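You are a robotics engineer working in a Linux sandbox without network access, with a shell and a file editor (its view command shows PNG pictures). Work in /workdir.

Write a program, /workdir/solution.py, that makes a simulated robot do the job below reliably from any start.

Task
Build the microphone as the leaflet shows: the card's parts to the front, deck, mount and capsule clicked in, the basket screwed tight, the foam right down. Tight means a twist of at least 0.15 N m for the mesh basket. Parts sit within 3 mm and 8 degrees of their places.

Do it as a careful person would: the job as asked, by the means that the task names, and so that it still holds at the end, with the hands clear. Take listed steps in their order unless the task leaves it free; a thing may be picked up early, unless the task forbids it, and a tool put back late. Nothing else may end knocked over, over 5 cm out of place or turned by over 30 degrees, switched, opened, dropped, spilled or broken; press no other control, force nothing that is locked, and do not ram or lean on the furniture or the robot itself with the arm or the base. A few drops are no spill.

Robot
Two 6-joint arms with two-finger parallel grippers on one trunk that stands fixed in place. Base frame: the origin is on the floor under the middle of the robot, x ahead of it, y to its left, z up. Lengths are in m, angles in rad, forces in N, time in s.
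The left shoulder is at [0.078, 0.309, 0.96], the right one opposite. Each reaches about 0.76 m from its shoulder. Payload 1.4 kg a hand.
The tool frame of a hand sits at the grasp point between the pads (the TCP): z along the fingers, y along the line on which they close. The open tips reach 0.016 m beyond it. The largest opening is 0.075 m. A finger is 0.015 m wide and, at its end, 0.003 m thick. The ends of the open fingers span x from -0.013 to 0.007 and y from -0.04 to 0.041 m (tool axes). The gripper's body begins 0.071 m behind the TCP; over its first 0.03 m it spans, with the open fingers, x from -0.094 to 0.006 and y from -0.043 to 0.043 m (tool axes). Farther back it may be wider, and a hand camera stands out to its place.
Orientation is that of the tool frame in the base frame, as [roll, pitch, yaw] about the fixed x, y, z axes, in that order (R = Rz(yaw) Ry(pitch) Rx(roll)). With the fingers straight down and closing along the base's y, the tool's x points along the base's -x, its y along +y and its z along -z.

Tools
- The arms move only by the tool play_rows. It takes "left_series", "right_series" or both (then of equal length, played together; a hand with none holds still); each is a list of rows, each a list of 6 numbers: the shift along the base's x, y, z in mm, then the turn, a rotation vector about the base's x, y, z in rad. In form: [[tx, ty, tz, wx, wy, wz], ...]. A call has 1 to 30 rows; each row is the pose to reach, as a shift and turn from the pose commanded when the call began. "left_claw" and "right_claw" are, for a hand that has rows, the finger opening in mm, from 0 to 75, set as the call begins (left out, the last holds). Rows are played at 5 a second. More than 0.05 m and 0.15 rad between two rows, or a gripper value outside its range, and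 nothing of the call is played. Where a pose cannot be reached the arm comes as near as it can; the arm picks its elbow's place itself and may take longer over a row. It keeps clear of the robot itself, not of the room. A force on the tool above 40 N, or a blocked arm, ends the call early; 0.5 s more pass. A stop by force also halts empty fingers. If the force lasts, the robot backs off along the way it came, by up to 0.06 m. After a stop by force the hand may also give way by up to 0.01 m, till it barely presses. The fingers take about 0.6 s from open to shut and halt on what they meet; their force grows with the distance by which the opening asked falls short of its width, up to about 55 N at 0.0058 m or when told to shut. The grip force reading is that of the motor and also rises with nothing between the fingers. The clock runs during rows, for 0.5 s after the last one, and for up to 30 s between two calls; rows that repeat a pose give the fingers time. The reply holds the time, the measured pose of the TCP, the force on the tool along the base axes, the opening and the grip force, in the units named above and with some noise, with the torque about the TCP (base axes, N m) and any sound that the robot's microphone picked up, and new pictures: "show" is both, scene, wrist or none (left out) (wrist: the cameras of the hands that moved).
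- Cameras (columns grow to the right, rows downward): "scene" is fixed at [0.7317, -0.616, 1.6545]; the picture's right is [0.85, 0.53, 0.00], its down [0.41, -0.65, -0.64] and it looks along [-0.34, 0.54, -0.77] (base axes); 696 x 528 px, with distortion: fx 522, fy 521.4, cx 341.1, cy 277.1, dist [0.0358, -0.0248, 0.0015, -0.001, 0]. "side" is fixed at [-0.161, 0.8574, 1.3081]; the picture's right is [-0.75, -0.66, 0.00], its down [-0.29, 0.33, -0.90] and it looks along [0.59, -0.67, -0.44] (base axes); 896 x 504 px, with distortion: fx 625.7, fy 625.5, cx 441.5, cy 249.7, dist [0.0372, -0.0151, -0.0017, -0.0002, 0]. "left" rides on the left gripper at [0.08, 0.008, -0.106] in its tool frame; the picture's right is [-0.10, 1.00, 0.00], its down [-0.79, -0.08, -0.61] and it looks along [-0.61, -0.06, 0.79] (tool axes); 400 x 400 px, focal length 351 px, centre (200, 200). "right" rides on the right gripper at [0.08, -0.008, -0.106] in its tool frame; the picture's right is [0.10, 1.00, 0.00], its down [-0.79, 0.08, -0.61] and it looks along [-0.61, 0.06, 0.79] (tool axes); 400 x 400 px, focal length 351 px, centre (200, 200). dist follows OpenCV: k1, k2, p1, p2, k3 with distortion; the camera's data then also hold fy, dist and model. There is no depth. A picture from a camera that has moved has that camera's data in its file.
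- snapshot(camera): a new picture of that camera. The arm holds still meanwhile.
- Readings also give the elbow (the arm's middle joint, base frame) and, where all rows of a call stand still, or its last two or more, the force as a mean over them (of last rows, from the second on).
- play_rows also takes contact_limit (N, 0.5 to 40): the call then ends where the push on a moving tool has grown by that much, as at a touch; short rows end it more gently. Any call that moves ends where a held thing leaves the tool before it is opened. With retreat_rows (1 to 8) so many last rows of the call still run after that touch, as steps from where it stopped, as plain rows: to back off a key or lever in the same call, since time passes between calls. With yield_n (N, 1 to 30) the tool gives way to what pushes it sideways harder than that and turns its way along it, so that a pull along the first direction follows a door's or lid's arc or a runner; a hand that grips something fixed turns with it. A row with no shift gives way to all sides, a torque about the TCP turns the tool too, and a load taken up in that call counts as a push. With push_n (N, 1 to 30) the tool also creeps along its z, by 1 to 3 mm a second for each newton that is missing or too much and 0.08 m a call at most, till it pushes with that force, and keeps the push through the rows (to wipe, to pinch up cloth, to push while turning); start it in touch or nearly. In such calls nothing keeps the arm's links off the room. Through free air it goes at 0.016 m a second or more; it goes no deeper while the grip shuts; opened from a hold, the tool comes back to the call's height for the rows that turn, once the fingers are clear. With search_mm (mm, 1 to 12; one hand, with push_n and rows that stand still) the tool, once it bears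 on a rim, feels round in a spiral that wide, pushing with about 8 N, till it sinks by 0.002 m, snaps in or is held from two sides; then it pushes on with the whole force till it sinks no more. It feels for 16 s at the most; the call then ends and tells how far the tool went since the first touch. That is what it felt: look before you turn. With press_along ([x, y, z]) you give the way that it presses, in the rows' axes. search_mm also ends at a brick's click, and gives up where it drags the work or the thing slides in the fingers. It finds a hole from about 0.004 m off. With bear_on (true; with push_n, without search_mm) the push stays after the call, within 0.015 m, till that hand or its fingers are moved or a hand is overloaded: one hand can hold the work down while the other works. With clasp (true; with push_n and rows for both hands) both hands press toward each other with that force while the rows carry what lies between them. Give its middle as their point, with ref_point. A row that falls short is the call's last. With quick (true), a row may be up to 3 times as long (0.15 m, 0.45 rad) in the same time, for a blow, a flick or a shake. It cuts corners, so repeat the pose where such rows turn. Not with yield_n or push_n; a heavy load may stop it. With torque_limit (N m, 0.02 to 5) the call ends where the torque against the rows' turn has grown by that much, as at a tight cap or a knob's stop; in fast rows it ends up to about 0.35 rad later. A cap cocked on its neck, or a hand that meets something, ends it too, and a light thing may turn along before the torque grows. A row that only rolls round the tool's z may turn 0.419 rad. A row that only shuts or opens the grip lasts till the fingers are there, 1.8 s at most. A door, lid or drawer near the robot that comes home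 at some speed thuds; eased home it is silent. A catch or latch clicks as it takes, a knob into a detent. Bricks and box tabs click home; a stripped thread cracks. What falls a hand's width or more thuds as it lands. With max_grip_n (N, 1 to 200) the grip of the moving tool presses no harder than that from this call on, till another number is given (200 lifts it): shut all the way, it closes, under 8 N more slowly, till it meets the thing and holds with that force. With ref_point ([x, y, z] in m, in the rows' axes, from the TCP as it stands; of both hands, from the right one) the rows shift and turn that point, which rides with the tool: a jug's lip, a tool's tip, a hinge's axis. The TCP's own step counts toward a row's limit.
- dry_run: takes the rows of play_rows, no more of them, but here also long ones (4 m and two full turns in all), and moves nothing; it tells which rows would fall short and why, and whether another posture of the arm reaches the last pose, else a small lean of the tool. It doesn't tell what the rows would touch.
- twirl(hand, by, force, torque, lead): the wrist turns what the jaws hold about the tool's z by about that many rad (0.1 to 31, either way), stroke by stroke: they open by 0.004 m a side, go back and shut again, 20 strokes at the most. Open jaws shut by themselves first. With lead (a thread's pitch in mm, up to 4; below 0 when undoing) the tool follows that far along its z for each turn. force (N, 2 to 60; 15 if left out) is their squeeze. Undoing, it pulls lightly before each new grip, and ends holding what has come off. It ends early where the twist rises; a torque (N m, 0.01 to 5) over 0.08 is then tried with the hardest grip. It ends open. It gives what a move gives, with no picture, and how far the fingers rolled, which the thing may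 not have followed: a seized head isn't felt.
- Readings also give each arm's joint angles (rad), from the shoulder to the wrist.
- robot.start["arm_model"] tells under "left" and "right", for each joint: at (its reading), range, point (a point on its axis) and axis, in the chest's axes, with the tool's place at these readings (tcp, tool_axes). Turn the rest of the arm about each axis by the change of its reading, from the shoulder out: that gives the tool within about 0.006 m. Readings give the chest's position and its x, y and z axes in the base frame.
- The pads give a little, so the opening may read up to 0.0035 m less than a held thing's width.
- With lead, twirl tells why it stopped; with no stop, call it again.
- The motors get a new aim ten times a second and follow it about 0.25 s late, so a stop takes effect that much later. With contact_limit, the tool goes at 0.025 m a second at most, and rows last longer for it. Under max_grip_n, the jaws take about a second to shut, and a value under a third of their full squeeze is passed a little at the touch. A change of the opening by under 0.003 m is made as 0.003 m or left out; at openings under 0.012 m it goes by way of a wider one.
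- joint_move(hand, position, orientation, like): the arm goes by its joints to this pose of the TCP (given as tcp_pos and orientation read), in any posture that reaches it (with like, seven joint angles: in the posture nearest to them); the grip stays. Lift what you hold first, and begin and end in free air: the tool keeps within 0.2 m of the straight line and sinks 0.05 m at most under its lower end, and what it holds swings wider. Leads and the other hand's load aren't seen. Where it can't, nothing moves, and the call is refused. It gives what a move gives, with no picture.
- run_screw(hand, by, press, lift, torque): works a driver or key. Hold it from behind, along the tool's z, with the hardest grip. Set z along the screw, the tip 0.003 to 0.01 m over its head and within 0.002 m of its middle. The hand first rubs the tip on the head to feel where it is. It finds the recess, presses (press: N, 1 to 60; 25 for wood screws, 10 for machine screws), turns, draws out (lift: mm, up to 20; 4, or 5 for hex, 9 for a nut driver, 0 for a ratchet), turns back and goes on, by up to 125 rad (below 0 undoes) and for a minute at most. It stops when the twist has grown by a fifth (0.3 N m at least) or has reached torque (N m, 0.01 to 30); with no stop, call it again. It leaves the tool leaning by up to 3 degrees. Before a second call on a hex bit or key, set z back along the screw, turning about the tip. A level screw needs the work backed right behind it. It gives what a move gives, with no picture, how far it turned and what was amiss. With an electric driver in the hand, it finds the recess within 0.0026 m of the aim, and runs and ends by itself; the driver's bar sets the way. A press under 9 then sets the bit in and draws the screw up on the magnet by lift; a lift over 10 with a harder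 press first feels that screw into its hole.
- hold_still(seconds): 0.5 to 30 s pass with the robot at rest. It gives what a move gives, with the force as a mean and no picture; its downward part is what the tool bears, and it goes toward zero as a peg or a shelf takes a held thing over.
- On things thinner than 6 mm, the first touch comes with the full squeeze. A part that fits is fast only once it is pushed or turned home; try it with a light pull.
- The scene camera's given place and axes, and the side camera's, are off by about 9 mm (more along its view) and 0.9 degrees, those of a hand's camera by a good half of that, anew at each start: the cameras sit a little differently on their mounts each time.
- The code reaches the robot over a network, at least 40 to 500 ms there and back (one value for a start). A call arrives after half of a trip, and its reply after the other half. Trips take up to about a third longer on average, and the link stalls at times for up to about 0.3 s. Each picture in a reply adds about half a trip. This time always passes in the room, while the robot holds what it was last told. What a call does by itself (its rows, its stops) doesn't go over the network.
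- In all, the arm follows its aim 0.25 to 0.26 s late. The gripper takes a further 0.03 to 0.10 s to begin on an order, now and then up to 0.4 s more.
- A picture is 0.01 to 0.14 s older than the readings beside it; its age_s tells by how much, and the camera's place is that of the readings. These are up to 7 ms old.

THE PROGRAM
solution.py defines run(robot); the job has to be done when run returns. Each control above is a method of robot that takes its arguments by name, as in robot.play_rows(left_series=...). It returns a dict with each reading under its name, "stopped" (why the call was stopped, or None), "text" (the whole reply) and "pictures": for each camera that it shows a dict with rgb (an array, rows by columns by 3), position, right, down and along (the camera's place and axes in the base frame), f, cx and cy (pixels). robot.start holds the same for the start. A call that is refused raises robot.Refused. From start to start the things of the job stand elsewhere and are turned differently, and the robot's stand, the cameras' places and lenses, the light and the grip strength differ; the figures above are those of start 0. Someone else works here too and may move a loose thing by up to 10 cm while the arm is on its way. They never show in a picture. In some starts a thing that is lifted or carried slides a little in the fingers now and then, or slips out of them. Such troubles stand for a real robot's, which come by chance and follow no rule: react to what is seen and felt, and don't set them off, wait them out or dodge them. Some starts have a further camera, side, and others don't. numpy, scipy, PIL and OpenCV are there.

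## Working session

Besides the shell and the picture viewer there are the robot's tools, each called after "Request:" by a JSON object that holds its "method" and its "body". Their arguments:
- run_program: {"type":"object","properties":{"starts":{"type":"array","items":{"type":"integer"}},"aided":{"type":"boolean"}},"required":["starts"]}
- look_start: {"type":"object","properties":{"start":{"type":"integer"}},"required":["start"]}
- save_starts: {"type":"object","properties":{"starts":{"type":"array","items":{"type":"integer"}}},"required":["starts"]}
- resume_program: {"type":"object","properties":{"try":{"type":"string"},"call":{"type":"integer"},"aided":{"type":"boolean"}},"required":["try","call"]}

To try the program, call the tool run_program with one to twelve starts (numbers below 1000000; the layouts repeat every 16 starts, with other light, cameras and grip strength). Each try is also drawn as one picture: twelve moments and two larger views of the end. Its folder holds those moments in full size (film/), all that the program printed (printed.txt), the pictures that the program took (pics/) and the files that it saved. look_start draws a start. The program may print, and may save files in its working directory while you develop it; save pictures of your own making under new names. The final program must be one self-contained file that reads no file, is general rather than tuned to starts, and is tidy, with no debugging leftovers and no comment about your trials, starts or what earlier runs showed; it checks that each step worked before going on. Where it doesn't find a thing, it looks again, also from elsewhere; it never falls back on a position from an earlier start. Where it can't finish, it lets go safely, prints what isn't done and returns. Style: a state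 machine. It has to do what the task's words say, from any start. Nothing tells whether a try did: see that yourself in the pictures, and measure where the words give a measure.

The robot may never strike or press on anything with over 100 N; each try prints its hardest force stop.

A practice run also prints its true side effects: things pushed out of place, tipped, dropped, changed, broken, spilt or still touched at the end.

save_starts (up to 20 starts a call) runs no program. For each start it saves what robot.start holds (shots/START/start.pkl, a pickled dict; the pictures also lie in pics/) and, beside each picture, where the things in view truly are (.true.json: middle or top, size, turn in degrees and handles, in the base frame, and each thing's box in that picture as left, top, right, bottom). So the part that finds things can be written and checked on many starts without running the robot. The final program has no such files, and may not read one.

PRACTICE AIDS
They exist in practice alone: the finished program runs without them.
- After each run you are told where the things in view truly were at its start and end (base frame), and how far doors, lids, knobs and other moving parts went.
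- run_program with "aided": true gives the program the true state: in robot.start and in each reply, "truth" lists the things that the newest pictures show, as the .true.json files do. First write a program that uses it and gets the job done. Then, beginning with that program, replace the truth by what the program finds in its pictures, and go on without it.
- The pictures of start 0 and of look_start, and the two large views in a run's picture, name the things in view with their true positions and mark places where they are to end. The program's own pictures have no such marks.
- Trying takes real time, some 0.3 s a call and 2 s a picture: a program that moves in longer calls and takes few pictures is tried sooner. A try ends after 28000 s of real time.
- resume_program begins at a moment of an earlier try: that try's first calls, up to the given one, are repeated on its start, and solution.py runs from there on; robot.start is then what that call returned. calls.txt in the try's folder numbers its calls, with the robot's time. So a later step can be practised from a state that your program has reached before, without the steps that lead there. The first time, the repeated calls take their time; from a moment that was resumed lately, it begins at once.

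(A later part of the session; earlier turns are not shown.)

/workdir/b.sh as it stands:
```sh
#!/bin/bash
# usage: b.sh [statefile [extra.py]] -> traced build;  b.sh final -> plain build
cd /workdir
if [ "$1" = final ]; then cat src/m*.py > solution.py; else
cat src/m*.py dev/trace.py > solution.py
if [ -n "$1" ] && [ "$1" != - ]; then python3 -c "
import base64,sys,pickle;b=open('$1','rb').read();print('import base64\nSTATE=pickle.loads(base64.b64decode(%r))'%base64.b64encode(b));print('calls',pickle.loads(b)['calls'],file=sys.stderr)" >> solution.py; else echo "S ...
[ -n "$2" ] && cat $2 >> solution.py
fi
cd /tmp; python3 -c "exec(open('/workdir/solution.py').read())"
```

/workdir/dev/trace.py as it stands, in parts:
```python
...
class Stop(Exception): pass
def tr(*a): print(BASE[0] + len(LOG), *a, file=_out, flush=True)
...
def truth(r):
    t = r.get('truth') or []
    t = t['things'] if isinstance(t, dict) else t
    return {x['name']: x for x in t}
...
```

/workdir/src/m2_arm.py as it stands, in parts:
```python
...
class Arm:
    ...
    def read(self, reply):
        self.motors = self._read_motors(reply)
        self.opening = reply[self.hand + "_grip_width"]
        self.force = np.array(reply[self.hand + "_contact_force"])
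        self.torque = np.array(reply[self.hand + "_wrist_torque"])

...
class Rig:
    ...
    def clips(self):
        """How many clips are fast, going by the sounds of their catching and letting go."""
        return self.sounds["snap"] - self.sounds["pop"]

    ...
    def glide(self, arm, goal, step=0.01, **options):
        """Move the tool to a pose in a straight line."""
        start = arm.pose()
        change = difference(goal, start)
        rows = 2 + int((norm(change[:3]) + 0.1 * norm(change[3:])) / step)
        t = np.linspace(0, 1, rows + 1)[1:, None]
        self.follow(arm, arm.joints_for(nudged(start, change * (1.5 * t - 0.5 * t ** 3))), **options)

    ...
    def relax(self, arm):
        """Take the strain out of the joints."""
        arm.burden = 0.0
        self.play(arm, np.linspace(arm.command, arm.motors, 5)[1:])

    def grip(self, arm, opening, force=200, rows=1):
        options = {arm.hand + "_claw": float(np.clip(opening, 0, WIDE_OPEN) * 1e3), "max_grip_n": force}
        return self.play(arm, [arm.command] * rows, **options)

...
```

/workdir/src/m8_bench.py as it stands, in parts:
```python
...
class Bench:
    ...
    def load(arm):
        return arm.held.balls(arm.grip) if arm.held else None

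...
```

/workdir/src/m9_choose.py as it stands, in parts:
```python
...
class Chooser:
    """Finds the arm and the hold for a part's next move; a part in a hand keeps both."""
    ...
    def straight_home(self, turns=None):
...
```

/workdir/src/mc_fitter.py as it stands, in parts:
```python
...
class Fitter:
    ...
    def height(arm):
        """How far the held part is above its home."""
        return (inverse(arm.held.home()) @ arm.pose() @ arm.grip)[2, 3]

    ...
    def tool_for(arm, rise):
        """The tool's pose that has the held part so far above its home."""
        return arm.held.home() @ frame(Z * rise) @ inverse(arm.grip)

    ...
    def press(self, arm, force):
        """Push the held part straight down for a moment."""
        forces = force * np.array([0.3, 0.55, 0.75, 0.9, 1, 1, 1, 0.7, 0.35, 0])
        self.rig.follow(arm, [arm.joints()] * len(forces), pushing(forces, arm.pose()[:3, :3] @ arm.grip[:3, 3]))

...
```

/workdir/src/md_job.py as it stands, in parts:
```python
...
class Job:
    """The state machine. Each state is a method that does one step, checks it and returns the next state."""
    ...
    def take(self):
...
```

```bash
cd /workdir && cut -c1-170 runs/030_start8/trace.txt | grep -v "^[0-9]* \(CHOOSE\|NEXT\|LOCATE\|RECOVER\)" | sed -n '12,60p'; echo; cut -c1-170 runs/030_start4/trace.txt | grep -v "^[0-9]* \(CHOOSE\|NEXT\|LOCATE\|RECOVER\)" | sed -n '/TAKE capsule/,$p' | head -90
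```

```text
31   find mount agr0.98 odds2.00 n1243 at[407.9  60.6 783.4] up[-0. -0. 10.] err[-7.1 -4.4  0.4]
31   move right cost-6.3 w37 lean0 through=False goal=(array([ 400.1, -148.7,  769.2]), array([ 0., -0., 10.]))
31 TAKE foot t84
34   ex  foot 81/79/489 d[-0.1  0.2 -0.1  0.1  0.1  0.4] 
39   taken w37.0/36.8 dev[0.  0.1 0.2]
40 SET_DOWN foot t132
49   ex  foot 86/90/517 d[-0.5  0.7  0.  -0.   0.1  0.2] 
49   move right cost-1.9 w37 lean10 through=False goal=(array([ 400.1, -148.7,  769.2]), array([ 0.,  0., 10.]))
49 TAKE foot t152
53   ex  foot 84/84/472 d[-0.   0.1 -0.1 -0.1  0.  -0.7] 
63   taken w37.0/36.8 dev[ 0.  -0.6  0.8]
64 SET_DOWN foot t182
72   ex  foot 81/84/486 d[0.2 0.3 0.  0.  0.1 0.4] 
72   move right cost8.7 w32 lean100 through=False goal=(array([ 406. , -352.8,  787.1]), array([-4.9, -8.4, -2.4]))
72 TAKE card t198
75   ex  card 74/87/130 d[-0.   0.2 -0.3 -0.   0.   0.3] 
96 TROUBLE the card is not where it was expected
111   find card agr0.72 odds1.52 n10840 at[395.1  12.3 773.7] up[-9.4 -2.3 -2.4] err[-7.9 -4.7 -0.3]
111   move right cost8.6 w32 lean100 through=False goal=(array([ 406. , -352.8,  787.1]), array([-4.9, -8.4, -2.4]))
111 TAKE card t288
114   ex  card 64/86/131 d[ 0.4  0.  -0.2 -0.   0.   0.1] 
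135 TROUBLE the card is not where it was expected
149   find card agr0.73 odds1.47 n7313 at[395.   12.1 774.1] up[-9.4 -2.4 -2.4] err[-8.  -4.9  0.1]
149   move right cost8.7 w32 lean100 through=False goal=(array([ 406. , -352.8,  787.1]), array([-4.9, -8.4, -2.4]))
149 TAKE card t379
152   ex  card 65/84/133 d[ 0.3 -0.1 -0.2 -0.   0.  -0.6] 
173 TROUBLE the card is not where it was expected
187   find card agr0.86 odds1.48 n8296 at[395.5  11.8 773.6] up[-9.4 -2.4 -2.4] err[-7.5 -5.2 -0.4]
187   move right cost8.8 w32 lean100 through=False goal=(array([ 406. , -352.8,  787.1]), array([-4.9, -8.4, -2.4]))
187 TAKE card t470
190   ex  card 69/87/135 d[-0.   0.3 -0.1  0.   0.  -0.3] 
211 TROUBLE the card is not where it was expected
225   find card agr0.76 odds0.70 n12626 at[395.1  12.3 774.1] up[-9.4 -2.3 -2.4] err[-7.9 -4.7  0.1]
225   move right cost8.6 w32 lean100 through=False goal=(array([ 406. , -352.8,  787.1]), array([-4.9, -8.4, -2.4]))
225 TAKE card t558
228   ex  card 70/83/132 d[ 0.1 -0.  -0.3 -0.   0.1  0. ] 
246 MOVED circuit card [-1.  1.  4.]
249 TROUBLE the card is not where it was expected
264   find card agr0.88 odds1.13 n11352 at[393.7  14.  779.8] up[-9.6 -2.7  0. ] err[-8.3 -5.  -0.2]
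264 TROUBLE no hand has a way to move the card
266 TROUBLE no hand has a way to move the card
266 GIVE_UP card t653
268 FINISH card t658

265 TAKE capsule t671
269   ex  capsule 93/93/107 d[ 0.1 -0.   0.   0.   0.   0.2] 
276   taken w30.6/32.0 dev[ 0.  -0.8 -0.4]
277 INSERT capsule t699
282   ex  capsule 96/67/203 66/85/181 0/0/0 97/83/125 74/81/317 81/90/98 d[-0.5  0.1  1.8 -1.2 -0.1 -0.5] off[ 1.4  0.2 18.8][-0.3 -0.2  1. ] TRUE xy[ 0. -1.] z172 yaw178
287   ex  capsule 92/69/205 64/86/181 0/0/0 95/83/122 78/84/407 89/91/79 d[ 0.4 -0.1 -0.7  0.2  0.4  0.1] off[-0.2 -0.1 13. ][0.3 0.9 0.3] TRUE xy[0. 0.] z166 yaw177 tilt
288     sink 2 h2.9
288     lower 4 h2.9
289     press 3 h2.6
292 CHECK capsule t744
297   ex T capsule 98/92/115 0/0/0 0/0/0 97/93/73 73/80/255 83/83/41 d[ 0.9 -0.1 -1.7  0.  -1.1 -0.3] off[-0.1  0.6  0.7][-0.  -0.5 -0.3] TRUE xy[0. 0.] z155 yaw177 tilt0
297 PUSH_HOME capsule t760
300   ex  capsule 94/91/113 100/97/3 0/0/0 92/68/26 91/70/243 74/91/31 d[ 0.8 -0.6 -0.8 -0.4 -0.1 -0.5] off[ 0.2  0.8 -0.1][ 0.1 -0.9 -0.4] TRUE xy[0. 0.] z155 yaw177 til
308   taken w30.8/32.0 dev[ 0.   0.3 -0.1]
308     lower 2 h-0.1
309     press 6 h-0.1
311     press 18 h-0.2
313 HEARD snap
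313     press 21 h-1.5
318 CHECK capsule t801
321   ex T capsule 93/91/107 80/95/55 0/0/0 97/94/122 91/85/251 62/88/40 d[ 0.6 -0.3  0.5  0.3 -0.7 -0.3] off[ 0.2  1.6 -0.9][ 0.6 -0.7 -0.6] TRUE xy[0. 0.] z153 yaw177 t
321   move right cost1.2 w45 lean30 through=True goal=None
321 TAKE basket t806
324   ex  basket 98/87/173 d[ 0.2  0.2 -0.2 -0.  -0.  -0.3] 
331   taken w45.2/45.0 dev[ 0.1 -0.1  0.4]
332 INSERT basket t833
335   ex  basket 97/85/357 70/92/117 0/0/0 99/89/112 86/83/181 71/83/49 95/88/152 d[ 0.6  0.1 -0.5 -0.3  0.8  0.5] off[ 3.1  0.5 68.2][-1.9 -0.3  0. ] TRUE xy[ 1. -3.] z2
337   ex  basket 96/85/356 72/92/116 0/0/0 99/89/116 86/83/192 78/84/49 99/89/138 d[ 0.  -0.1 -0.2  0.1 -0.1 -0.1] off[ 0.1 -0.7 64. ][0.5 0.3 0. ] TRUE xy[-2.  0.] z201 
338     sink 53 h53.9
342     lower 14 h13.4
348   ex  basket 93/83/352 75/92/114 0/0/0 94/88/156 82/83/297 0/0/0 0/0/0 d[-0.   0.  -0.2  0.  -0.2 -0.1] off[ 0.8 -0.9 13.2][1.3 0.4 0. ] TRUE xy[-1. -1.] z150 yaw60 t
353   ex  basket 95/83/356 70/92/115 0/0/0 95/88/155 81/82/293 0/0/0 0/0/0 d[-0.1 -0.1  0.   0.  -0.2 -0.2] off[-0.4 -0.1 12.5][1.3 0.9 0. ] TRUE xy[0. 0.] z150 yaw60 til
354 HEARD pop
354     sink 2 h3.5
354     lower 4 h3.5
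355     press 4 h3.5
357     press 24 h3.5
359     press 28 h3.5
361 MOVED capsule deck [-4.  1.  0.]
361 MOVED capsule mount [-4.  1.  0.]
361 MOVED microphone capsule [-4.  0.  0.]
362 MOVED microphone capsule [2. 0. 0.]
368     press 32 h3.6
369 MOVED capsule deck [2. 0. 0.]
369 MOVED capsule mount [2. 0. 0.]
369 MOVED microphone capsule [2. 0. 0.]
370 MOVED body tube [-2.  0.  0.]
370 MOVED capsule deck [-4.  0.  1.]
370 MOVED capsule mount [-4.  0.  0.]
370 MOVED microphone capsule [-4.  0.  0.]
371 MOVED capsule deck [ 2.  1. -1.]
371 MOVED capsule mount [2. 1. 0.]
371 MOVED microphone capsule [2. 1. 0.]
378 CHECK basket t938
382   ex T basket 99/79/177 0/68/0 0/0/0 96/93/78 73/81/99 0/0/0 0/0/0 d[ 0.1  0.2  1.7 -0.5  0.   0.1] off[-0.1 -1.7  5.4][-0.6  0.3 -0. ] TRUE xy[0. 0.] z142 yaw58 tilt
382 PUSH_HOME basket t950
385   ex  basket 98/84/177 0/0/0 0/0/0 0/0/0 100/94/12 0/0/0 0/0/0 d[ 1.3 -0.3 -1.2 -1.   0.7  0.3] off[ 0.9 -2.   4.2][-1.3 -0.8  0. ] TRUE xy[0. 0.] z142 yaw58 tilt0
395   taken w45.2/45.0 dev[ 0.  -0.1  0.4]
395     lower 4 h4.2
396     press 4 h4.2
398     press 24 h4.2
400     press 28 h2.9
401 MOVED capsule deck [2. 0. 0.]
401 MOVED capsule mount [2. 0. 0.]
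401 MOVED microphone capsule [2. 0. 0.]
402 MOVED body tube [-2.  0.  0.]
402 MOVED capsule deck [-5.  0.  0.]
402 MOVED capsule mount [-5.  0.  0.]
402 MOVED microphone capsule [-5.  0.  0.]
403 MOVED capsule deck [2. 1. 0.]
403 MOVED capsule mount [2. 1. 0.]
403 MOVED microphone capsule [2. 1. 0.]
409     press 32 h2.8
410 MOVED capsule deck [3. 0. 0.]
410 MOVED capsule mount [3. 0. 0.]
410 MOVED microphone capsule [3. 0. 0.]
411 MOVED body tube [-2.  0.  0.]
411 MOVED capsule deck [-5.  0.  0.]
411 MOVED capsule mount [-5.  0.  0.]
411 MOVED microphone capsule [-5.  0.  0.]
412 MOVED capsule deck [2. 1. 0.]
412 MOVED capsule mount [2. 1. 0.]
412 MOVED microphone capsule [2. 1. 0.]
415 MOVED microphone capsule [ 1. -2.  0.]
419 CHECK basket t1028
422   ex T basket 97/78/175 0/99/0 0/0/0 97/94/73 78/78/93 0/0/0 0/0/0 d[-1.3  1.2  1.8  0.5 -1.4 -0. ] off[-0.1 -1.7  5.1][-0.4  0.3 -0. ] TRUE xy[-2.  0.] z141 yaw59 ti
422 PUSH_HOME basket t1035
425   ex  basket 99/84/177 0/0/0 0/0/0 0/6/0 57/91/14 0/0/0 0/0/0 d[ 1.1 -0.2 -1.9 -0.8  0.  -0.2] off[ 0.6 -1.6  3.2][-0.4 -0.5  0. ] TRUE xy[-2.  0.] z141 yaw59 tilt0
432   taken w45.2/45.0 dev[-0.   0.1 -0.8]
432     lower 4 h3.2
```

```bash
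cd /workdir && cat dev/stack.py; python3 dev/stack.py 030_start4 352 364 right tube deck basket | cut -c1-200; python3 - <<'E'
import pickle
d=pickle.load(open('/workdir/runs/030_start4/log.pkl','rb'))
r=d['log'][353]['reply'];print(r['text'][:900]);t=r['truth'];t=t['things'] if isinstance(t,dict) else t
print([x for x in t if 'deck' in x['name'] and 'capsule' in x['name']])
E
```

```text
"""usage: stack.py RUN a b hand [names]: forces and true poses by call"""
import pickle,sys,numpy as np
np.set_printoptions(precision=1,suppress=True,linewidth=200)
d=pickle.load(open(f'/workdir/runs/{sys.argv[1]}/log.pkl','rb'));h=sys.argv[4];names=sys.argv[5:]
for n in range(int(sys.argv[2]),int(sys.argv[3])+1):
    l=d['log'][n-d['base']-1];r=l['reply'];t=r.get('truth') or [];t=t['things'] if isinstance(t,dict) else t
    s=''
    for x in t:
        for k in names:
            if x['name'].endswith(k): s+=f" {k}{(np.array(x['centre'])*1e3).round().astype(int)}y{x['yaw']:.0f}t{x['tilt']:.0f}"
    a=l['args'];print(n,len(a.get(h+'_series',[])),a.get(h+'_claw',''),'F',np.array(r[h+'_contact_force']),'T',np.array(r[h+'_wrist_torque'])*10,r.get('heard') or '',s)
352 4  F [ 0.   0.9 -0.8] T [ 0.1 -0.4  0. ]   tube[ 368 -156  857]y87t0 deck[ 368 -156  902]y-95t0 basket[ 368 -156  955]y-30t2
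353 1  F [ 0.   0.9 -0.4] T [ 0.1 -0.6 -0.1]   tube[ 368 -156  857]y87t0 deck[ 368 -156  902]y-95t0 basket[ 368 -156  955]y-30t2
354 10  F [-0.8 -0.6 -0.9] T [ 0.  -0.1  0. ] pop  tube[ 368 -156  857]y87t0 deck[ 368 -156  902]y-95t0 basket[ 368 -156  945]y-30t0
355 13  F [-0.9 -0.1 -1.2] T [ 0.3 -0.4 -0.2]   tube[ 368 -156  857]y87t0 deck[ 368 -156  902]y-95t0 basket[ 368 -156  945]y-30t0
356 1 0.0 F [ 1.4  0.9 -1.1] T [ 0.4 -0.2 -0.1]   tube[ 368 -156  857]y87t0 deck[ 368 -156  902]y-95t0 basket[ 368 -156  945]y-30t0
357 15  F [ 0.  -0.7  0.2] T [ 0.4 -0.3  0.2]   tube[ 368 -156  857]y87t0 deck[ 368 -156  902]y-95t0 basket[ 368 -156  945]y-30t0
358 1 0.0 F [-0.5 -0.3 -0.1] T [ 0.7 -0.2  0.1]   tube[ 368 -156  857]y87t0 deck[ 368 -156  902]y-95t0 basket[ 368 -156  945]y-30t0
359 17  F [-0.6  0.1  0.3] T [ 0.6 -0.3  0.3]   tube[ 368 -156  857]y87t0 deck[ 368 -156  902]y-95t0 basket[ 368 -156  945]y-30t0
360 7  F [-1.8 -1.   1. ] T [1.  0.7 0.4]   tube[ 368 -156  857]y87t0 deck[ 369 -156  902]y-94t0 basket[ 369 -155  945]y-30t0
361 7  F [0.4 0.6 2.1] T [ 0.4 -2.3  0. ]   tube[ 367 -156  857]y87t0 deck[ 365 -155  902]y-95t0 basket[ 365 -155  945]y-30t0
362 7  F [-0.1 -2.4  4. ] T [0.3 0.  0.4]   tube[ 368 -156  857]y87t0 deck[ 366 -155  902]y-95t1 basket[ 367 -155  945]y-30t1
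363 7  F [2.5 3.5 2.1] T [ 1.  -0.8 -0.3]   tube[ 368 -156  857]y87t0 deck[ 366 -156  902]y-95t0 basket[ 366 -156  945]y-30t0
364 7  F [ 1.3 -1.8  2.2] T [ 0.1 -1.6  0.7]   tube[ 368 -156  857]y87t0 deck[ 366 -155  902]y-95t0 basket[ 366 -155  945]y-30t0
clock: 885.5
left_tcp_pos: [0.3288, -0.0355, 1.0067]
left_orientation: [-2.244, 0.231, 2.943]
left_contact_force: [-0.3, 0.4, -0.5]
left_wrist_torque: [0.03, -0.01, -0.01]
left_grip_width: 0.0751
left_gripper_force: 0.0
left_joint angles: [0.595, 0.251, 0.0, 1.709, 0.562, 0.841, 0.527]
left_elbow: [0.131, 0.252, 1.216]
right_tcp_pos: [0.3683, -0.1668, 0.96]
right_orientation: [-3.098, 0.44, -2.571]
right_contact_force: [-0.8, -0.6, -0.9]
right_wrist_torque: [0.0, -0.01, 0.0]
right_grip_width: 0.0452
right_gripper_force: 13.7
right_joint angles: [0.414, 0.007, 0.0, 1.916, 0.777, 1.546, -0.141]
right_elbow: [0.08, -0.2911, 1.224]
right joints allow a turn about the tool's z of: [2.269, -1.92]
chest position: [-0.0001, -0.0, 0.96]
chest axes: [[1.0, 0.0, 0.0], [0.0, 1.0, 0.0], [0.0, 0.0, 1.0]]
heard: pop
[{'name': 'capsule deck', 'centre': [0.368, -0.156, 0.902], 'size': [0.046, 0.046, 0.022], 'yaw': -95.0, 'tilt': 0, 'foot_top_z': [0.891, 0.913]}]
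```

```bash
cd /workdir && grep -n "HEARD\|ex.*deck\|press\|TAKE\|CHECK" runs/030_start4/trace.txt | cut -c1-200 | sed -n '/TAKE deck/,/TAKE capsule/p' | sed 's/ d\[.*\] off/ off/'; python3 - <<'E'
import pickle,numpy as np
d=pickle.load(open('/workdir/runs/030_start4/log.pkl','rb'));last=None
for n,l in enumerate(d['log'],1):
    r=l['reply'];t=r.get('truth') or [];t=t['things'] if isinstance(t,dict) else t
    T={x['name']:x for x in t}
    if n>190 and 'capsule deck' in T and 'body tube' in T and 'microphone foot' in T:
        s=tuple((T[k]['yaw'],T[k]['tilt'],round(T[k]['foot_top_z'][0]*1e3)-769) for k in ('microphone foot','body tube','capsule deck'))
        if s!=last or r.get('heard'): print(n,s,r.get('heard') or '')
        last=s
E
```

```text
73:186 TAKE deck t482
74:189   ex  deck 80/90/330 d[ 0.3 -0.2  0.1  0.  -0.  -0.5] 
77:205   ex  deck 76/84/505 80/90/325 0/0/0 94/94/329 off[ 0.8 -1.3 13.7][-1.6 -1.   3.7] TRUE xy[-1. -1.] z135 yaw-1 tilt2
78:208   ex  deck 71/83/500 76/90/290 0/0/0 95/94/339 off[-0.6  0.8  9.6][0.8 0.6 1. ] TRUE xy[1. 0.] z131 yaw-5 tilt1
81:210     press 6 h1.3
82:212 HEARD snap
83:212     press 24 h-0.1
84:217 CHECK deck t558
85:221   ex T deck 88/82/279 73/92/143 0/0/0 99/94/151 off[-0.3 -0.8  0.4][-0.5  0.4  1.2] TRUE xy[0. 0.] z122 yaw-5 tilt0
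89:221 TAKE mount t572
98:250     press 6 h1.3
99:252     press 18 h0.4
100:254     press 21 h0.4
101:256 HEARD snap
102:256     press 24 h-0.4
103:261 CHECK mount t658
108:265 TAKE capsule t671
191 ((-90.0, 0, 0), (87.0, 0, 48), (-90.0, 0, 0)) 
200 ((-90.0, 0, 0), (87.0, 0, 48), (-91.0, 0, 0)) 
201 ((-90.0, 0, 0), (87.0, 0, 48), (-91.0, 2, 27)) 
202 ((-90.0, 0, 0), (87.0, 0, 48), (-92.0, 1, 138)) 
203 ((-90.0, 0, 0), (87.0, 0, 48), (-91.0, 2, 135)) 
206 ((-90.0, 0, 0), (87.0, 0, 48), (-95.0, 0, 131)) 
207 ((-90.0, 0, 0), (87.0, 0, 48), (-95.0, 1, 131)) 
209 ((-90.0, 0, 0), (87.0, 0, 48), (-95.0, 1, 123)) 
212 ((-90.0, 0, 0), (87.0, 0, 48), (-95.0, 0, 122)) snap
256 ((-90.0, 0, 0), (87.0, 0, 48), (-95.0, 0, 122)) snap
313 ((-90.0, 0, 0), (87.0, 0, 48), (-95.0, 0, 122)) snap
354 ((-90.0, 0, 0), (87.0, 0, 48), (-95.0, 0, 122)) pop
360 ((-90.0, 0, 0), (87.0, 0, 48), (-94.0, 0, 122)) 
361 ((-90.0, 0, 0), (87.0, 0, 48), (-95.0, 0, 122)) 
362 ((-90.0, 0, 0), (87.0, 0, 48), (-95.0, 1, 122)) 
363 ((-90.0, 0, 0), (87.0, 0, 48), (-95.0, 0, 122)) 
370 ((-90.0, 0, 0), (87.0, 1, 48), (-95.0, 0, 123)) 
371 ((-90.0, 0, 0), (87.0, 0, 48), (-95.0, 0, 122)) 
373 ((-90.0, 0, 0), (87.0, 0, 48), (-94.0, 0, 122)) 
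374 ((-90.0, 0, 0), (87.0, 0, 48), (-95.0, 1, 122)) 
377 ((-90.0, 0, 0), (87.0, 0, 48), (-96.0, 0, 123)) 
400 ((-90.0, 0, 0), (87.0, 0, 48), (-96.0, 0, 122)) 
403 ((-90.0, 0, 0), (88.0, 0, 48), (-96.0, 0, 122)) 
404 ((-90.0, 0, 0), (88.0, 0, 48), (-95.0, 0, 122)) 
415 ((-90.0, 0, 0), (88.0, 1, 48), (-95.0, 1, 122)) 
416 ((-90.0, 0, 0), (88.0, 0, 48), (-95.0, 1, 122)) 
418 ((-90.0, 0, 0), (88.0, 0, 48), (-95.0, 0, 122)) 
439 ((-90.0, 0, 0), (89.0, 1, 48), (-95.0, 0, 122)) 
440 ((-90.0, 0, 0), (89.0, 0, 48), (-95.0, 0, 122)) 
443 ((-90.0, 0, 0), (89.0, 0, 48), (-94.0, 0, 122)) 
447 ((-90.0, 0, 0), (89.0, 0, 48), (-95.0, 0, 122)) 
450 ((-90.0, 0, 0), (89.0, 0, 48), (-94.0, 1, 122)) 
451 ((-90.0, 0, 0), (89.0, 0, 48), (-95.0, 0, 122)) 
452 ((-90.0, 0, 0), (90.0, 0, 48), (-95.0, 1, 122)) 
455 ((-90.0, 0, 0), (90.0, 0, 48), (-90.0, 0, 123)) 
474 ((-90.0, 0, 0), (90.0, 0, 48), (-90.0, 1, 123)) 
479 ((-90.0, 0, 0), (90.0, 0, 48), (-89.0, 0, 122)) 
481 ((-90.0, 0, 0), (89.0, 0, 48), (-90.0, 0, 122)) 
484 ((-90.0, 0, 0), (89.0, 1, 48), (-90.0, 1, 122)) 
485 ((-90.0, 0, 0), (89.0, 0, 48), (-89.0, 0, 122)) 
489 ((-90.0, 0, 0), (90.0, 0, 48), (-89.0, 0, 122)) 
491 ((-90.0, 0, 0), (90.0, 0, 48), (-90.0, 0, 122)) 
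494 ((-90.0, 0, 0), (90.0, 0, 48), (-90.0, 1, 122)) 
497 ((-90.0, 0, 0), (90.0, 0, 48), (-90.0, 0, 122)) 
518 ((-90.0, 0, 0), (90.0, 0, 48), (-91.0, 0, 122)) 
524 ((-90.0, 0, 0), (90.0, 0, 48), (-90.0, 0, 122)) 
525 ((-90.0, 0, 0), (90.0, 0, 48), (-91.0, 0, 122)) 
526 ((-90.0, 0, 0), (90.0, 0, 48), (-90.0, 0, 122)) 
527 ((-90.0, 0, 0), (90.0, 0, 48), (-91.0, 0, 122)) 
528 ((-90.0, 0, 0), (90.0, 0, 48), (-90.0, 0, 122)) 
530 ((-90.0, 0, 0), (90.0, 0, 48), (-90.0, 1, 122)) 
533 ((-90.0, 0, 0), (90.0, 0, 48), (-90.0, 0, 122)) 
```

```bash
cd /workdir && cat /tmp/mkex.log | tail -3; python3 - <<'E'
import pickle,numpy as np,glob
for f in sorted(glob.glob('/workdir/runs/0[12][0-9]_start11/log.pkl')):
    d=pickle.load(open(f,'rb'))
    if not isinstance(d,dict) or 'log' not in d: continue
    L=d['log'];b=d.get('base',0)
    if not any('pop' in str(l['reply'].get('heard')) for l in L if 'reply' in l): continue
    print(f[14:25]);seen=False
    for n,l in enumerate(L):
        r=l['reply'];h=str(r.get('heard') or '')
        if 'pop' in h: seen=True
        if h and seen:
            s=''
            for m in (n-1,n):
                t=L[m]['reply'].get('truth') or [];t=t['things'] if isinstance(t,dict) else t
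                T={x['name']:x for x in t}
                for k in ('capsule deck','mesh basket'):
                    if k in T and 'microphone foot' in T: s+=f" {k[-4:]}{np.round((np.array(T[k]['centre'])-T['microphone foot']['centre'])[:2]*1e3).astype(int)}z{T[k]['foot_top_z'][0]*1e3-769:.0f}y{(T[k]['yaw']-T['microphone foot']['yaw']+90)%180-90:.0f}t{T[k]['tilt']}"
                s+=' |'
            a=l['args'];print('  ',b+n+1,h,{k:(len(v) if isinstance(v,list) else v) for k,v in a.items()},s)
E
```

```text
016_start11
   184 pop {'right_series': 7}  deck[0 0]z122y-2t0 sket[0 0]z140y50t0 | deck[ 0 -1]z122y-3t0 sket[ 0 -1]z140y44t0 |
   187 snap {'right_series': 1, 'right_claw': 58.0, 'max_grip_n': 200}  deck[ 0 -1]z122y-3t0 sket[ 0 -1]z140y44t0 | deck[ 0 -1]z122y-3t0 sket[ 0 -1]z140y44t0 |
025_start11
   423 pop {'right_series': 10}  deck[0 0]z122y3t0 sket[-1  0]z150y52t1 | deck[-1  0]z122y3t0 sket[-1  0]z141y52t0 |
   427 snap {'right_series': 1, 'right_claw': 53.3, 'max_grip_n': 200}  deck[-1  0]z122y3t1 sket[-1  0]z141y52t1 | deck[-1  0]z122y3t0 sket[-1  0]z141y52t0 |
   453 pop {'left_series': 5}  deck[-1  0]z122y3t0 sket[-1  0]z141y-62t0 | deck[ 0 -1]z122y-4t0 sket[0 0]z141y-74t0 |
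   455 snap {'left_series': 1, 'left_claw': 59.0, 'max_grip_n': 200}  deck[ 0 -1]z122y-4t0 sket[0 0]z141y-74t0 | deck[ 0 -1]z122y-4t0 sket[ 0 -1]z141y-74t0 |
   467 pop {'left_series': 5}  deck[ 0 -1]z122y-4t0 sket[0 0]z140y3t0 | deck[1 0]z122y-8t0 sket[1 0]z140y-8t0 |
   470 snap {'left_series': 1, 'left_claw': 59.0, 'max_grip_n': 200}  deck[1 0]z122y-8t1 sket[1 0]z140y-20t1 | deck[1 0]z122y-7t0 sket[1 0]z141y-20t0 |
   484 pop {'left_series': 5}  deck[1 0]z122y-8t0 sket[1 0]z140y46t0 | deck[1 0]z122y-8t0 sket[1 0]z140y34t0 |
   576 thud, thud, thud {'left_series': 30}  deck[-11  -6]z120y34t42 sket[-33 -22]z128y-21t42 | deck[-579 -689]z-778y-46t91 sket[-607 -659]z-774y-49t91 |
026_start11
   527 pop {'left_series': 6}  deck[0 0]z122y3t1 sket[1 0]z142y52t1 | deck[0 0]z123y3t2 sket[ 1 -1]z142y52t2 |
027_start11
   543 pop {'left_series': 5}  deck[0 0]z122y3t0 sket[0 0]z139y45t0 | deck[0 1]z122y0t0 sket[1 1]z139y34t0 |
   546 snap {'left_series': 1, 'left_claw': 59.0, 'max_grip_n': 200}  deck[1 1]z122y1t0 sket[1 1]z139y39t0 | deck[1 1]z122y1t0 sket[1 1]z139y39t0 |
   596 pop {'left_series': 5}  deck[0 0]z122y1t0 sket[0 0]z138y60t0 | deck[1 0]z122y-2t0 sket[1 0]z138y53t0 |
```

```bash
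cd /workdir && ls runs/030_start4/*.state | sed -n '/c03[23-8]/p' | tr '\n' ' '; cat > dev/x1.py <<'E'
def show(job, tag):
    T = truth(job.rig.reply); f = TRUE['microphone foot']; s = ''
    for k in ('body tube', 'capsule deck', 'capsule mount', 'mesh basket'):
        if k in T: s += f" {k[-4:]}{np.round((np.array(T[k]['centre']) - f['centre'])[:2] * 1e3).astype(int)}z{T[k]['foot_top_z'][0] * 1e3 - 769:.0f}y{T[k]['yaw'] - f['yaw']:.0f}t{T[k]['tilt']}"
    tr('>>', tag, s, 'clips', job.rig.clips())
E
cat > dev/x2.py <<'E'
exec(open('/workdir/dev/x1.py').read()) if False else None
def _exp(self):
    part, F, H = self.part, self.fitter, self.hands
    move = Chooser(self.bench, part).straight_home(part.turns[:1]); arm = move.arm
    H.take(part, move); show(self, 'taken')
    for up in (0.002, 0.0045):
        h = F.height(arm)
        arm.burden = 1.0; self.rig.glide(arm, F.tool_for(arm, h + up), 0.001, free=False); show(self, f'up {F.height(arm) - h:.4f}')
        arm.burden = 0.0; self.rig.glide(arm, F.tool_for(arm, h), 0.001, free=False); show(self, f'down {F.height(arm) - h:.4f}')
        for f in (6, 24):
            self.rig.grip(arm, 0, 40); F.press(arm, f); show(self, f'press {f}')
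        self.rig.relax(arm); self.rig.grip(arm, 0.055); show(self, 'open')
        if self.rig.clips() == 3: break
        self.rig.grip(arm, 0, 14); show(self, 'shut')
    raise Stop()
Job.push_home = _exp
E
cat dev/x1.py dev/x2.py > /tmp/x.py; ./b.sh runs/030_start4/c0382_push_home.state /tmp/x.py
```

```text
runs/030_start4/c0321_choose.state runs/030_start4/c0321_take.state runs/030_start4/c0332_insert.state runs/030_start4/c0378_check.state runs/030_start4/c0382_push_home.state calls 382
```

Request:
{"method": "resume_program", "body": {"try": "030_start4", "call": 382, "aided": true}}

```text
start 4: the program ran to its end; ended at 1005 s after 27 calls; force stops 0; side effects: mic basket is still touched; picture: runs/031_start4/film.png
truly, at the start (base frame, m): microphone foot middle [0.388, -0.217, 0.833], turned 170.0 degrees; circuit card middle [0.352, -0.055, 0.802], turned -90.0 degrees; body tube middle [0.391, 0.142, 0.8], turned 70.0 degrees; foam hood middle [0.326, -0.394, 0.801], turned -76.0 degrees; capsule deck middle [0.444, 0.035, 0.78], turned -90.0 degrees; capsule mount middle [0.359, 0.035, 0.783], turned -90.0 degrees; microphone capsule middle [0.362, -0.349, 0.774], turned -178.0 degrees; mesh basket middle [0.446, -0.321, 0.804], turned -90.0 degrees; microphone kit board middle [0.402, -0.185, 0.779], turned -90.0 degrees; cassette deck dub button middle [0.595, -0.225, 0.826], slid to -0.0 (shut 0.0, open 0.002); cassette deck input knob middle [0.61, -0.295, 0.831], turned to 162.0 degrees (shut 0.0, open 270.0); cassette deck stop button middle [0.595, -0.185, 0.826], slid to -0.0 (shut 0.0, open 0.002); cassette deck forward button middle [0.595, -0.145, 0.826], slid to -0.0 (shut 0.0, open 0.002); disc writer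 write button middle [0.58, -0.437, 0.802], slid to -0.0 (shut 0.0, open 0.002); cassette deck play button middle [0.595, -0.105, 0.826], slid to -0.0 (shut 0.0, open 0.002); cassette deck power switch middle [0.609, 0.01, 0.835], turned to 0.0 degrees (shut 0.0, open 50.0)
truly, at the end (base frame, m): microphone foot middle [0.368, -0.156, 0.833], turned -90.0 degrees; circuit card middle [0.363, -0.156, 0.856], turned -90.0 degrees; body tube middle [0.368, -0.156, 0.857], turned 87.0 degrees; foam hood middle [0.326, -0.394, 0.801], turned -76.0 degrees; capsule deck middle [0.368, -0.156, 0.903], turned -97.0 degrees; capsule mount middle [0.368, -0.156, 0.917], turned -95.0 degrees; microphone capsule middle [0.368, -0.156, 0.945], turned 85.0 degrees; mesh basket middle [0.368, -0.156, 0.946], turned -32.0 degrees; microphone kit board middle [0.402, -0.185, 0.779], turned -90.0 degrees; microphone leaflet middle [0.409, 0.441, 0.893], turned -89.0 degrees; cassette deck forward button middle [0.595, -0.145, 0.826], slid to -0.0 (shut 0.0, open 0.002); cassette deck stop button middle [0.595, -0.185, 0.826], slid to -0.0 (shut 0.0, open 0.002); cassette deck play button middle [0.595, -0.105, 0.826], slid to -0.0 (shut 0.0, open 0.002); cassette deck dub button middle [0.595, -0.225, 0.826], slid to -0.0 (shut 0.0, open 0.002); cassette deck rewind button middle [0.595, -0.065, 0.826], slid to -0.0 (shut 0.0, open 0.002); cassette deck input knob middle [0.61, -0.295, 0.831], turned to 162.0 degrees (shut 0.0, open 270.0)
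truly, parts that move: cassette deck dub button slides from 0 (shut) to 2 (open) mm: -0 at the start, -0 to -0 on the way, -0 at the end; cassette deck input knob turns from 0 (shut) to 270 (open) degrees: 162 at the start, 162 to 162 on the way, 162 at the end; cassette deck stop button slides from 0 (shut) to 2 (open) mm: -0 at the start, -0 to -0 on the way, -0 at the end; cassette deck forward button slides from 0 (shut) to 2 (open) mm: -0 at the start, -0 to -0 on the way, -0 at the end; disc writer write button slides from 0 (shut) to 2 (open) mm: -0 at the start, -0 to -0 on the way, -0 at the end; cassette deck play button slides from 0 (shut) to 2 (open) mm: -0 at the start, -0 to -0 on the way, -0 at the end; cassette deck power switch turns from 0 (shut) to 50 (open) degrees: 0 at the start, 0 to 0 on the way, 0 at the end; cassette deck rewind button slides from 0 (shut) to 2 (open) mm: -0 at the start, -0 to -0 on the way, -0 at the end
```

```bash
cd /workdir && grep ">>\|HEARD\|TROUB\|Error" runs/031_start4/trace.txt; cat /tmp/mkex.log | tail -4
```

```text
391 >> taken  tube[0 0]z48y177t0 deck[0 0]z123y-6t0 ount[0 0]z133y-4t0 sket[0 0]z142y58t0 clips 2
392 >> up 0.0002  tube[0 0]z48y177t0 deck[0 0]z123y-6t0 ount[0 0]z134y-5t0 sket[0 0]z142y58t0 clips 2
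393 >> down -0.0001  tube[0 0]z48y177t0 deck[0 0]z123y-6t1 ount[0 0]z133y-5t1 sket[0 0]z142y58t1 clips 2
395 >> press 6  tube[0 0]z48y177t0 deck[0 0]z123y-6t1 ount[0 0]z133y-5t1 sket[0 0]z142y58t1 clips 2
397 >> press 24  tube[0 0]z48y177t0 deck[0 0]z123y-6t1 ount[0 0]z133y-5t1 sket[0 0]z142y58t1 clips 2
399 >> open  tube[0 0]z48y177t0 deck[0 0]z123y-6t0 ount[0 0]z133y-5t0 sket[0 0]z142y58t0 clips 2
400 >> shut  tube[0 0]z48y177t0 deck[0 0]z123y-6t0 ount[0 0]z133y-5t0 sket[0 0]z142y58t0 clips 2
401 >> up 0.0037  tube[0 0]z48y177t0 deck[-1  0]z127y-7t0 ount[0 0]z137y-5t0 sket[0 0]z146y58t0 clips 2
402 >> down 0.0001  tube[0 0]z48y177t0 deck[0 0]z123y-6t0 ount[0 0]z133y-5t0 sket[0 0]z142y58t0 clips 2
404 >> press 6  tube[0 0]z48y177t0 deck[0 0]z123y-6t0 ount[0 0]z133y-5t0 sket[0 0]z142y58t0 clips 2
406 >> press 24  tube[0 0]z48y177t0 deck[0 0]z123y-6t0 ount[0 0]z133y-5t0 sket[0 0]z142y58t0 clips 2
408 >> open  tube[0 0]z48y177t0 deck[0 0]z123y-7t0 ount[0 0]z133y-5t0 sket[0 0]z142y58t0 clips 2
409 >> shut  tube[0 0]z48y177t0 deck[0 0]z123y-7t0 ount[0 0]z133y-5t0 sket[0 0]z142y58t0 clips 2
take: there is no free route
take: there is no free route
Not done: tube, deck, mount, capsule, basket, foam
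030_start2 10
```

```bash
cd /workdir && cat > dev/x2.py <<'E'
def _exp(self):
    part, F, H = self.part, self.fitter, self.hands
    move = Chooser(self.bench, part).straight_home(part.turns[:1]); arm = move.arm
    H.take(part, move); show(self, 'taken')
    for up in (0, 0, 0.0045, 0.0045):
        h = F.height(arm)
        if up:
            arm.burden = 1.0; self.rig.glide(arm, F.tool_for(arm, h + up), 0.001, free=False); show(self, f'up {F.height(arm) - h:.4f}')
            arm.burden = 0.0; self.rig.glide(arm, F.tool_for(arm, h), 0.001, free=False); show(self, f'down {F.height(arm) - h:.4f}')
        for f in (28, 32):
            self.rig.grip(arm, 0, 55); F.press(arm, f); show(self, f'press {f}')
            if self.rig.clips() == 3: break
        self.rig.relax(arm); self.rig.grip(arm, 0.055); show(self, 'open')
        if self.rig.clips() == 3: break
        self.rig.grip(arm, 0, 14); show(self, 'shut')
    raise Stop()
Job.push_home = _exp
E
cat dev/x1.py dev/x2.py > /tmp/x.py; ./b.sh runs/030_start4/c0382_push_home.state /tmp/x.py
```

```text
calls 382
```

Request:
{"method": "resume_program", "body": {"try": "030_start4", "call": 382, "aided": true}}

```text
start 4: the program ran to its end; ended at 1037 s after 41 calls; force stops 0; side effects: mic basket is still touched; picture: runs/032_start4/film.png
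truly, at the start (base frame, m): microphone foot middle [0.388, -0.217, 0.833], turned 170.0 degrees; circuit card middle [0.352, -0.055, 0.802], turned -90.0 degrees; body tube middle [0.391, 0.142, 0.8], turned 70.0 degrees; foam hood middle [0.326, -0.394, 0.801], turned -76.0 degrees; capsule deck middle [0.444, 0.035, 0.78], turned -90.0 degrees; capsule mount middle [0.359, 0.035, 0.783], turned -90.0 degrees; microphone capsule middle [0.362, -0.349, 0.774], turned -178.0 degrees; mesh basket middle [0.446, -0.321, 0.804], turned -90.0 degrees; microphone kit board middle [0.402, -0.185, 0.779], turned -90.0 degrees; cassette deck dub button middle [0.595, -0.225, 0.826], slid to -0.0 (shut 0.0, open 0.002); cassette deck input knob middle [0.61, -0.295, 0.831], turned to 162.0 degrees (shut 0.0, open 270.0); cassette deck stop button middle [0.595, -0.185, 0.826], slid to -0.0 (shut 0.0, open 0.002); cassette deck forward button middle [0.595, -0.145, 0.826], slid to -0.0 (shut 0.0, open 0.002); disc writer write button middle [0.58, -0.437, 0.802], slid to -0.0 (shut 0.0, open 0.002); cassette deck play button middle [0.595, -0.105, 0.826], slid to -0.0 (shut 0.0, open 0.002); cassette deck power switch middle [0.609, 0.01, 0.835], turned to 0.0 degrees (shut 0.0, open 50.0)
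truly, at the end (base frame, m): microphone foot middle [0.368, -0.156, 0.833], turned -90.0 degrees; body tube middle [0.368, -0.156, 0.857], turned 87.0 degrees; foam hood middle [0.326, -0.394, 0.801], turned -76.0 degrees; capsule deck middle [0.368, -0.156, 0.902], turned -96.0 degrees; mesh basket middle [0.368, -0.156, 0.945], turned -32.0 degrees; microphone kit board middle [0.402, -0.185, 0.779], turned -90.0 degrees; microphone leaflet middle [0.409, 0.441, 0.893], turned -89.0 degrees; cassette deck forward button middle [0.595, -0.145, 0.826], slid to -0.0 (shut 0.0, open 0.002); cassette deck stop button middle [0.595, -0.185, 0.826], slid to -0.0 (shut 0.0, open 0.002); cassette deck play button middle [0.595, -0.105, 0.826], slid to -0.0 (shut 0.0, open 0.002); cassette deck dub button middle [0.595, -0.225, 0.826], slid to -0.0 (shut 0.0, open 0.002); cassette deck rewind button middle [0.595, -0.065, 0.826], slid to -0.0 (shut 0.0, open 0.002); cassette deck input knob middle [0.61, -0.295, 0.831], turned to 162.0 degrees (shut 0.0, open 270.0); cassette deck power switch middle [0.609, 0.01, 0.835], turned to 0.0 degrees (shut 0.0, open 50.0); battery drawer middle [0.482, -0.175, 0.638], slid to 0.0 (shut 0.0, open 0.336); cassette deck middle [0.665, -0.145, 0.794], turned -90.0 degrees
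truly, parts that move: cassette deck dub button slides from 0 (shut) to 2 (open) mm: -0 at the start, -0 to -0 on the way, -0 at the end; cassette deck input knob turns from 0 (shut) to 270 (open) degrees: 162 at the start, 162 to 162 on the way, 162 at the end; cassette deck stop button slides from 0 (shut) to 2 (open) mm: -0 at the start, -0 to -0 on the way, -0 at the end; cassette deck forward button slides from 0 (shut) to 2 (open) mm: -0 at the start, -0 to -0 on the way, -0 at the end; disc writer write button slides from 0 (shut) to 2 (open) mm: -0 at the start, -0 to -0 on the way, -0 at the end; cassette deck play button slides from 0 (shut) to 2 (open) mm: -0 at the start, -0 to -0 on the way, -0 at the end; cassette deck power switch turns from 0 (shut) to 50 (open) degrees: 0 at the start, 0 to 0 on the way, 0 at the end; cassette deck rewind button slides from 0 (shut) to 2 (open) mm: -0 at the start, -0 to -0 on the way, -0 at the end
```

```bash
cd /workdir && grep ">>\|HEARD\|TROUB\|Error" runs/032_start4/trace.txt; cat /tmp/mkex.log | grep 030_
```

```text
391 >> taken  tube[0 0]z48y177t0 deck[0 0]z123y-6t0 sket[0 0]z142y58t0 clips 2
393 >> press 28  tube[0 0]z48y177t0 deck[-1  0]z122y-6t0 sket[-1  0]z141y59t0 clips 2
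395 >> press 32  tube[0 0]z48y177t0 deck[0 0]z122y-6t0 sket[0 0]z141y58t0 clips 2
397 >> open  tube[0 0]z48y177t0 deck[0 0]z123y-6t0 sket[0 0]z142y58t0 clips 2
398 >> shut  tube[0 0]z48y177t0 deck[0 0]z123y-6t1 sket[0 1]z142y58t1 clips 2
400 >> press 28  tube[0 0]z48y177t0 deck[0 0]z122y-6t0 sket[0 0]z141y58t0 clips 2
402 >> press 32  tube[0 0]z48y177t0 deck[0 0]z122y-6t0 sket[-1  0]z141y58t0 clips 2
404 >> open  tube[0 0]z48y177t0 deck[0 0]z122y-6t0 sket[0 0]z141y58t0 clips 2
405 >> shut  tube[0 0]z48y177t0 deck[0 0]z122y-6t0 sket[0 0]z141y58t0 clips 2
406 >> up 0.0043  tube[0 0]z48y177t0 deck[0 0]z126y-6t0 sket[0 0]z145y58t0 clips 2
407 >> down 0.0012  tube[0 0]z48y177t0 deck[1 0]z123y-6t0 sket[1 0]z142y58t0 clips 2
409 >> press 28  tube[0 0]z48y177t0 deck[0 0]z122y-6t0 sket[0 0]z141y58t0 clips 2
411 >> press 32  tube[0 0]z48y177t0 deck[0 0]z122y-6t0 sket[0 0]z141y58t0 clips 2
413 >> open  tube[0 0]z48y177t0 deck[0 0]z122y-6t0 sket[0 0]z141y58t0 clips 2
414 >> shut  tube[0 0]z48y177t0 deck[0 0]z122y-6t0 sket[0 0]z141y58t0 clips 2
415 >> up 0.0041  tube[0 0]z48y177t0 deck[0 0]z126y-6t0 sket[0 0]z145y58t0 clips 2
416 >> down 0.0011  tube[0 0]z48y177t0 deck[1 0]z123y-6t0 sket[1 0]z142y58t0 clips 2
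418 >> press 28  tube[0 0]z48y177t0 deck[0 0]z122y-6t0 sket[0 0]z141y58t0 clips 2
420 >> press 32  tube[0 0]z48y177t0 deck[0 0]z122y-6t0 sket[0 0]z141y58t0 clips 2
422 >> open  tube[0 0]z48y177t0 deck[0 0]z122y-6t0 sket[0 0]z141y58t0 clips 2
423 >> shut  tube[0 0]z48y177t0 deck[0 0]z122y-6t0 sket[0 0]z141y58t0 clips 2
030_start3 30
030_start4 45
030_start8 9
030_start2 10
```

```bash
cd /workdir && python3 - <<'E'
import pickle,numpy as np,glob
def go(f,a):
    d=pickle.load(open(f'/workdir/runs/{f}/log.pkl','rb'));L=d['log'];b=d.get('base',0);print(f)
    for n,l in enumerate(L):
        A=l['args'];c=A.get('right_claw',A.get('left_claw',0))
        if b+n+1>a and 50<c<62:
            s=''
            for m in (n-1,n):
                t=L[m]['reply'].get('truth') or [];t=t['things'] if isinstance(t,dict) else t
                T={x['name']:x for x in t}
                for k in ('body tube','capsule deck'):
                    if k in T and 'microphone foot' in T: s+=f" {k[-4:]}{np.round((np.array(T[k]['centre'])-T['microphone foot']['centre'])[:2]*1e3).astype(int)}z{T[k]['foot_top_z'][0]*1e3-769:.0f}y{(T[k]['yaw']-T['microphone foot']['yaw']):.0f}t{T[k]['tilt']}"
                s+=' |'
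            print('  ',b+n+1,s,l['reply'].get('heard') or '')
go('030_start4',354);go('025_start11',423);go('027_start11',590)
E
grep -i "snap\|pop" runs/025_start11/trace.txt runs/024_start11/trace.txt | head -20
```

```text
030_start4
   377  tube[0 0]z48y177t0 deck[-1  0]z122y-5t1 | tube[0 0]z48y177t0 deck[0 0]z123y-6t0 | 
   418  tube[0 0]z48y178t0 deck[-2  0]z122y-5t1 | tube[-1  0]z48y178t0 deck[-2  0]z122y-5t0 | 
   455  tube[-1  0]z48y180t0 deck[-2  0]z122y-5t1 | tube[-1  0]z48y180t0 deck[0 0]z123y0t0 | 
   497  tube[ 0 -1]z48y180t0 deck[-1 -1]z122y0t1 | tube[ 0 -1]z48y180t0 deck[-1 -1]z122y0t0 | 
   533  tube[-1  0]z48y180t0 deck[-1 -1]z122y0t1 | tube[-1  0]z48y180t0 deck[-1 -1]z122y0t0 | 
025_start11
   427  tube[-1  0]z48y-266t0 deck[-1  0]z122y3t1 | tube[-1  0]z48y-266t0 deck[-1  0]z122y3t0 | snap
   455  tube[-1  0]z48y-267t0 deck[ 0 -1]z122y-4t0 | tube[-1  0]z48y-267t0 deck[ 0 -1]z122y-4t0 | snap
   470  tube[-1  0]z48y-269t0 deck[1 0]z122y-8t1 | tube[-1  0]z48y-269t0 deck[1 0]z122y-7t0 | snap
   486  tube[-1  0]z48y-269t0 deck[1 0]z122y-8t0 | tube[-1  0]z48y-269t0 deck[1 0]z122y-8t0 | 
   503  tube[-1  0]z48y-269t0 deck[-1  0]z123y-8t1 | tube[-1  0]z48y-269t0 deck[-1  0]z123y-8t0 | 
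   519  tube[-1  0]z48y-269t0 deck[0 0]z123y-8t0 | tube[-1  0]z48y-269t0 deck[0 0]z123y-8t0 | 
   536  tube[-1  0]z48y-269t0 deck[0 0]z123y-8t0 | tube[-1  0]z48y-269t0 deck[0 0]z123y-8t0 | 
   553  tube[-1  0]z48y-269t0 deck[3 2]z127y-71t1 | tube[0 0]z48y-269t1 deck[4 2]z124y-68t6 | 
   570  tube[-1  0]z48y-269t0 deck[1 0]z121y-160t8 | tube[-1  0]z48y-269t0 deck[1 0]z120y-160t10 | 
027_start11
   599  tube[0 0]z48y91t0 deck[2 0]z122y4t0 | tube[0 0]z48y91t0 deck[2 0]z122y3t0 | 
   626  tube[0 0]z48y91t0 deck[2 0]z122y3t0 | tube[0 0]z48y91t0 deck[2 0]z122y3t0 | 
   652  tube[1 0]z48y91t0 deck[3 0]z122y3t0 | tube[1 0]z48y91t0 deck[3 0]z122y3t0 | 
   679  tube[1 0]z48y91t0 deck[3 0]z122y3t0 | tube[1 0]z48y91t0 deck[3 0]z122y3t0 | 
   705  tube[1 0]z48y91t0 deck[3 0]z122y3t0 | tube[1 0]z48y91t0 deck[3 0]z122y3t0 | 
runs/025_start11/trace.txt:302 HEARD snap
runs/025_start11/trace.txt:364 HEARD snap
runs/025_start11/trace.txt:423 HEARD pop
runs/025_start11/trace.txt:427 HEARD snap
runs/025_start11/trace.txt:453 HEARD pop
runs/025_start11/trace.txt:455 HEARD snap
runs/025_start11/trace.txt:467 HEARD pop
runs/025_start11/trace.txt:470 HEARD snap
runs/025_start11/trace.txt:484 HEARD pop
runs/024_start11/trace.txt:225 HEARD snap
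```

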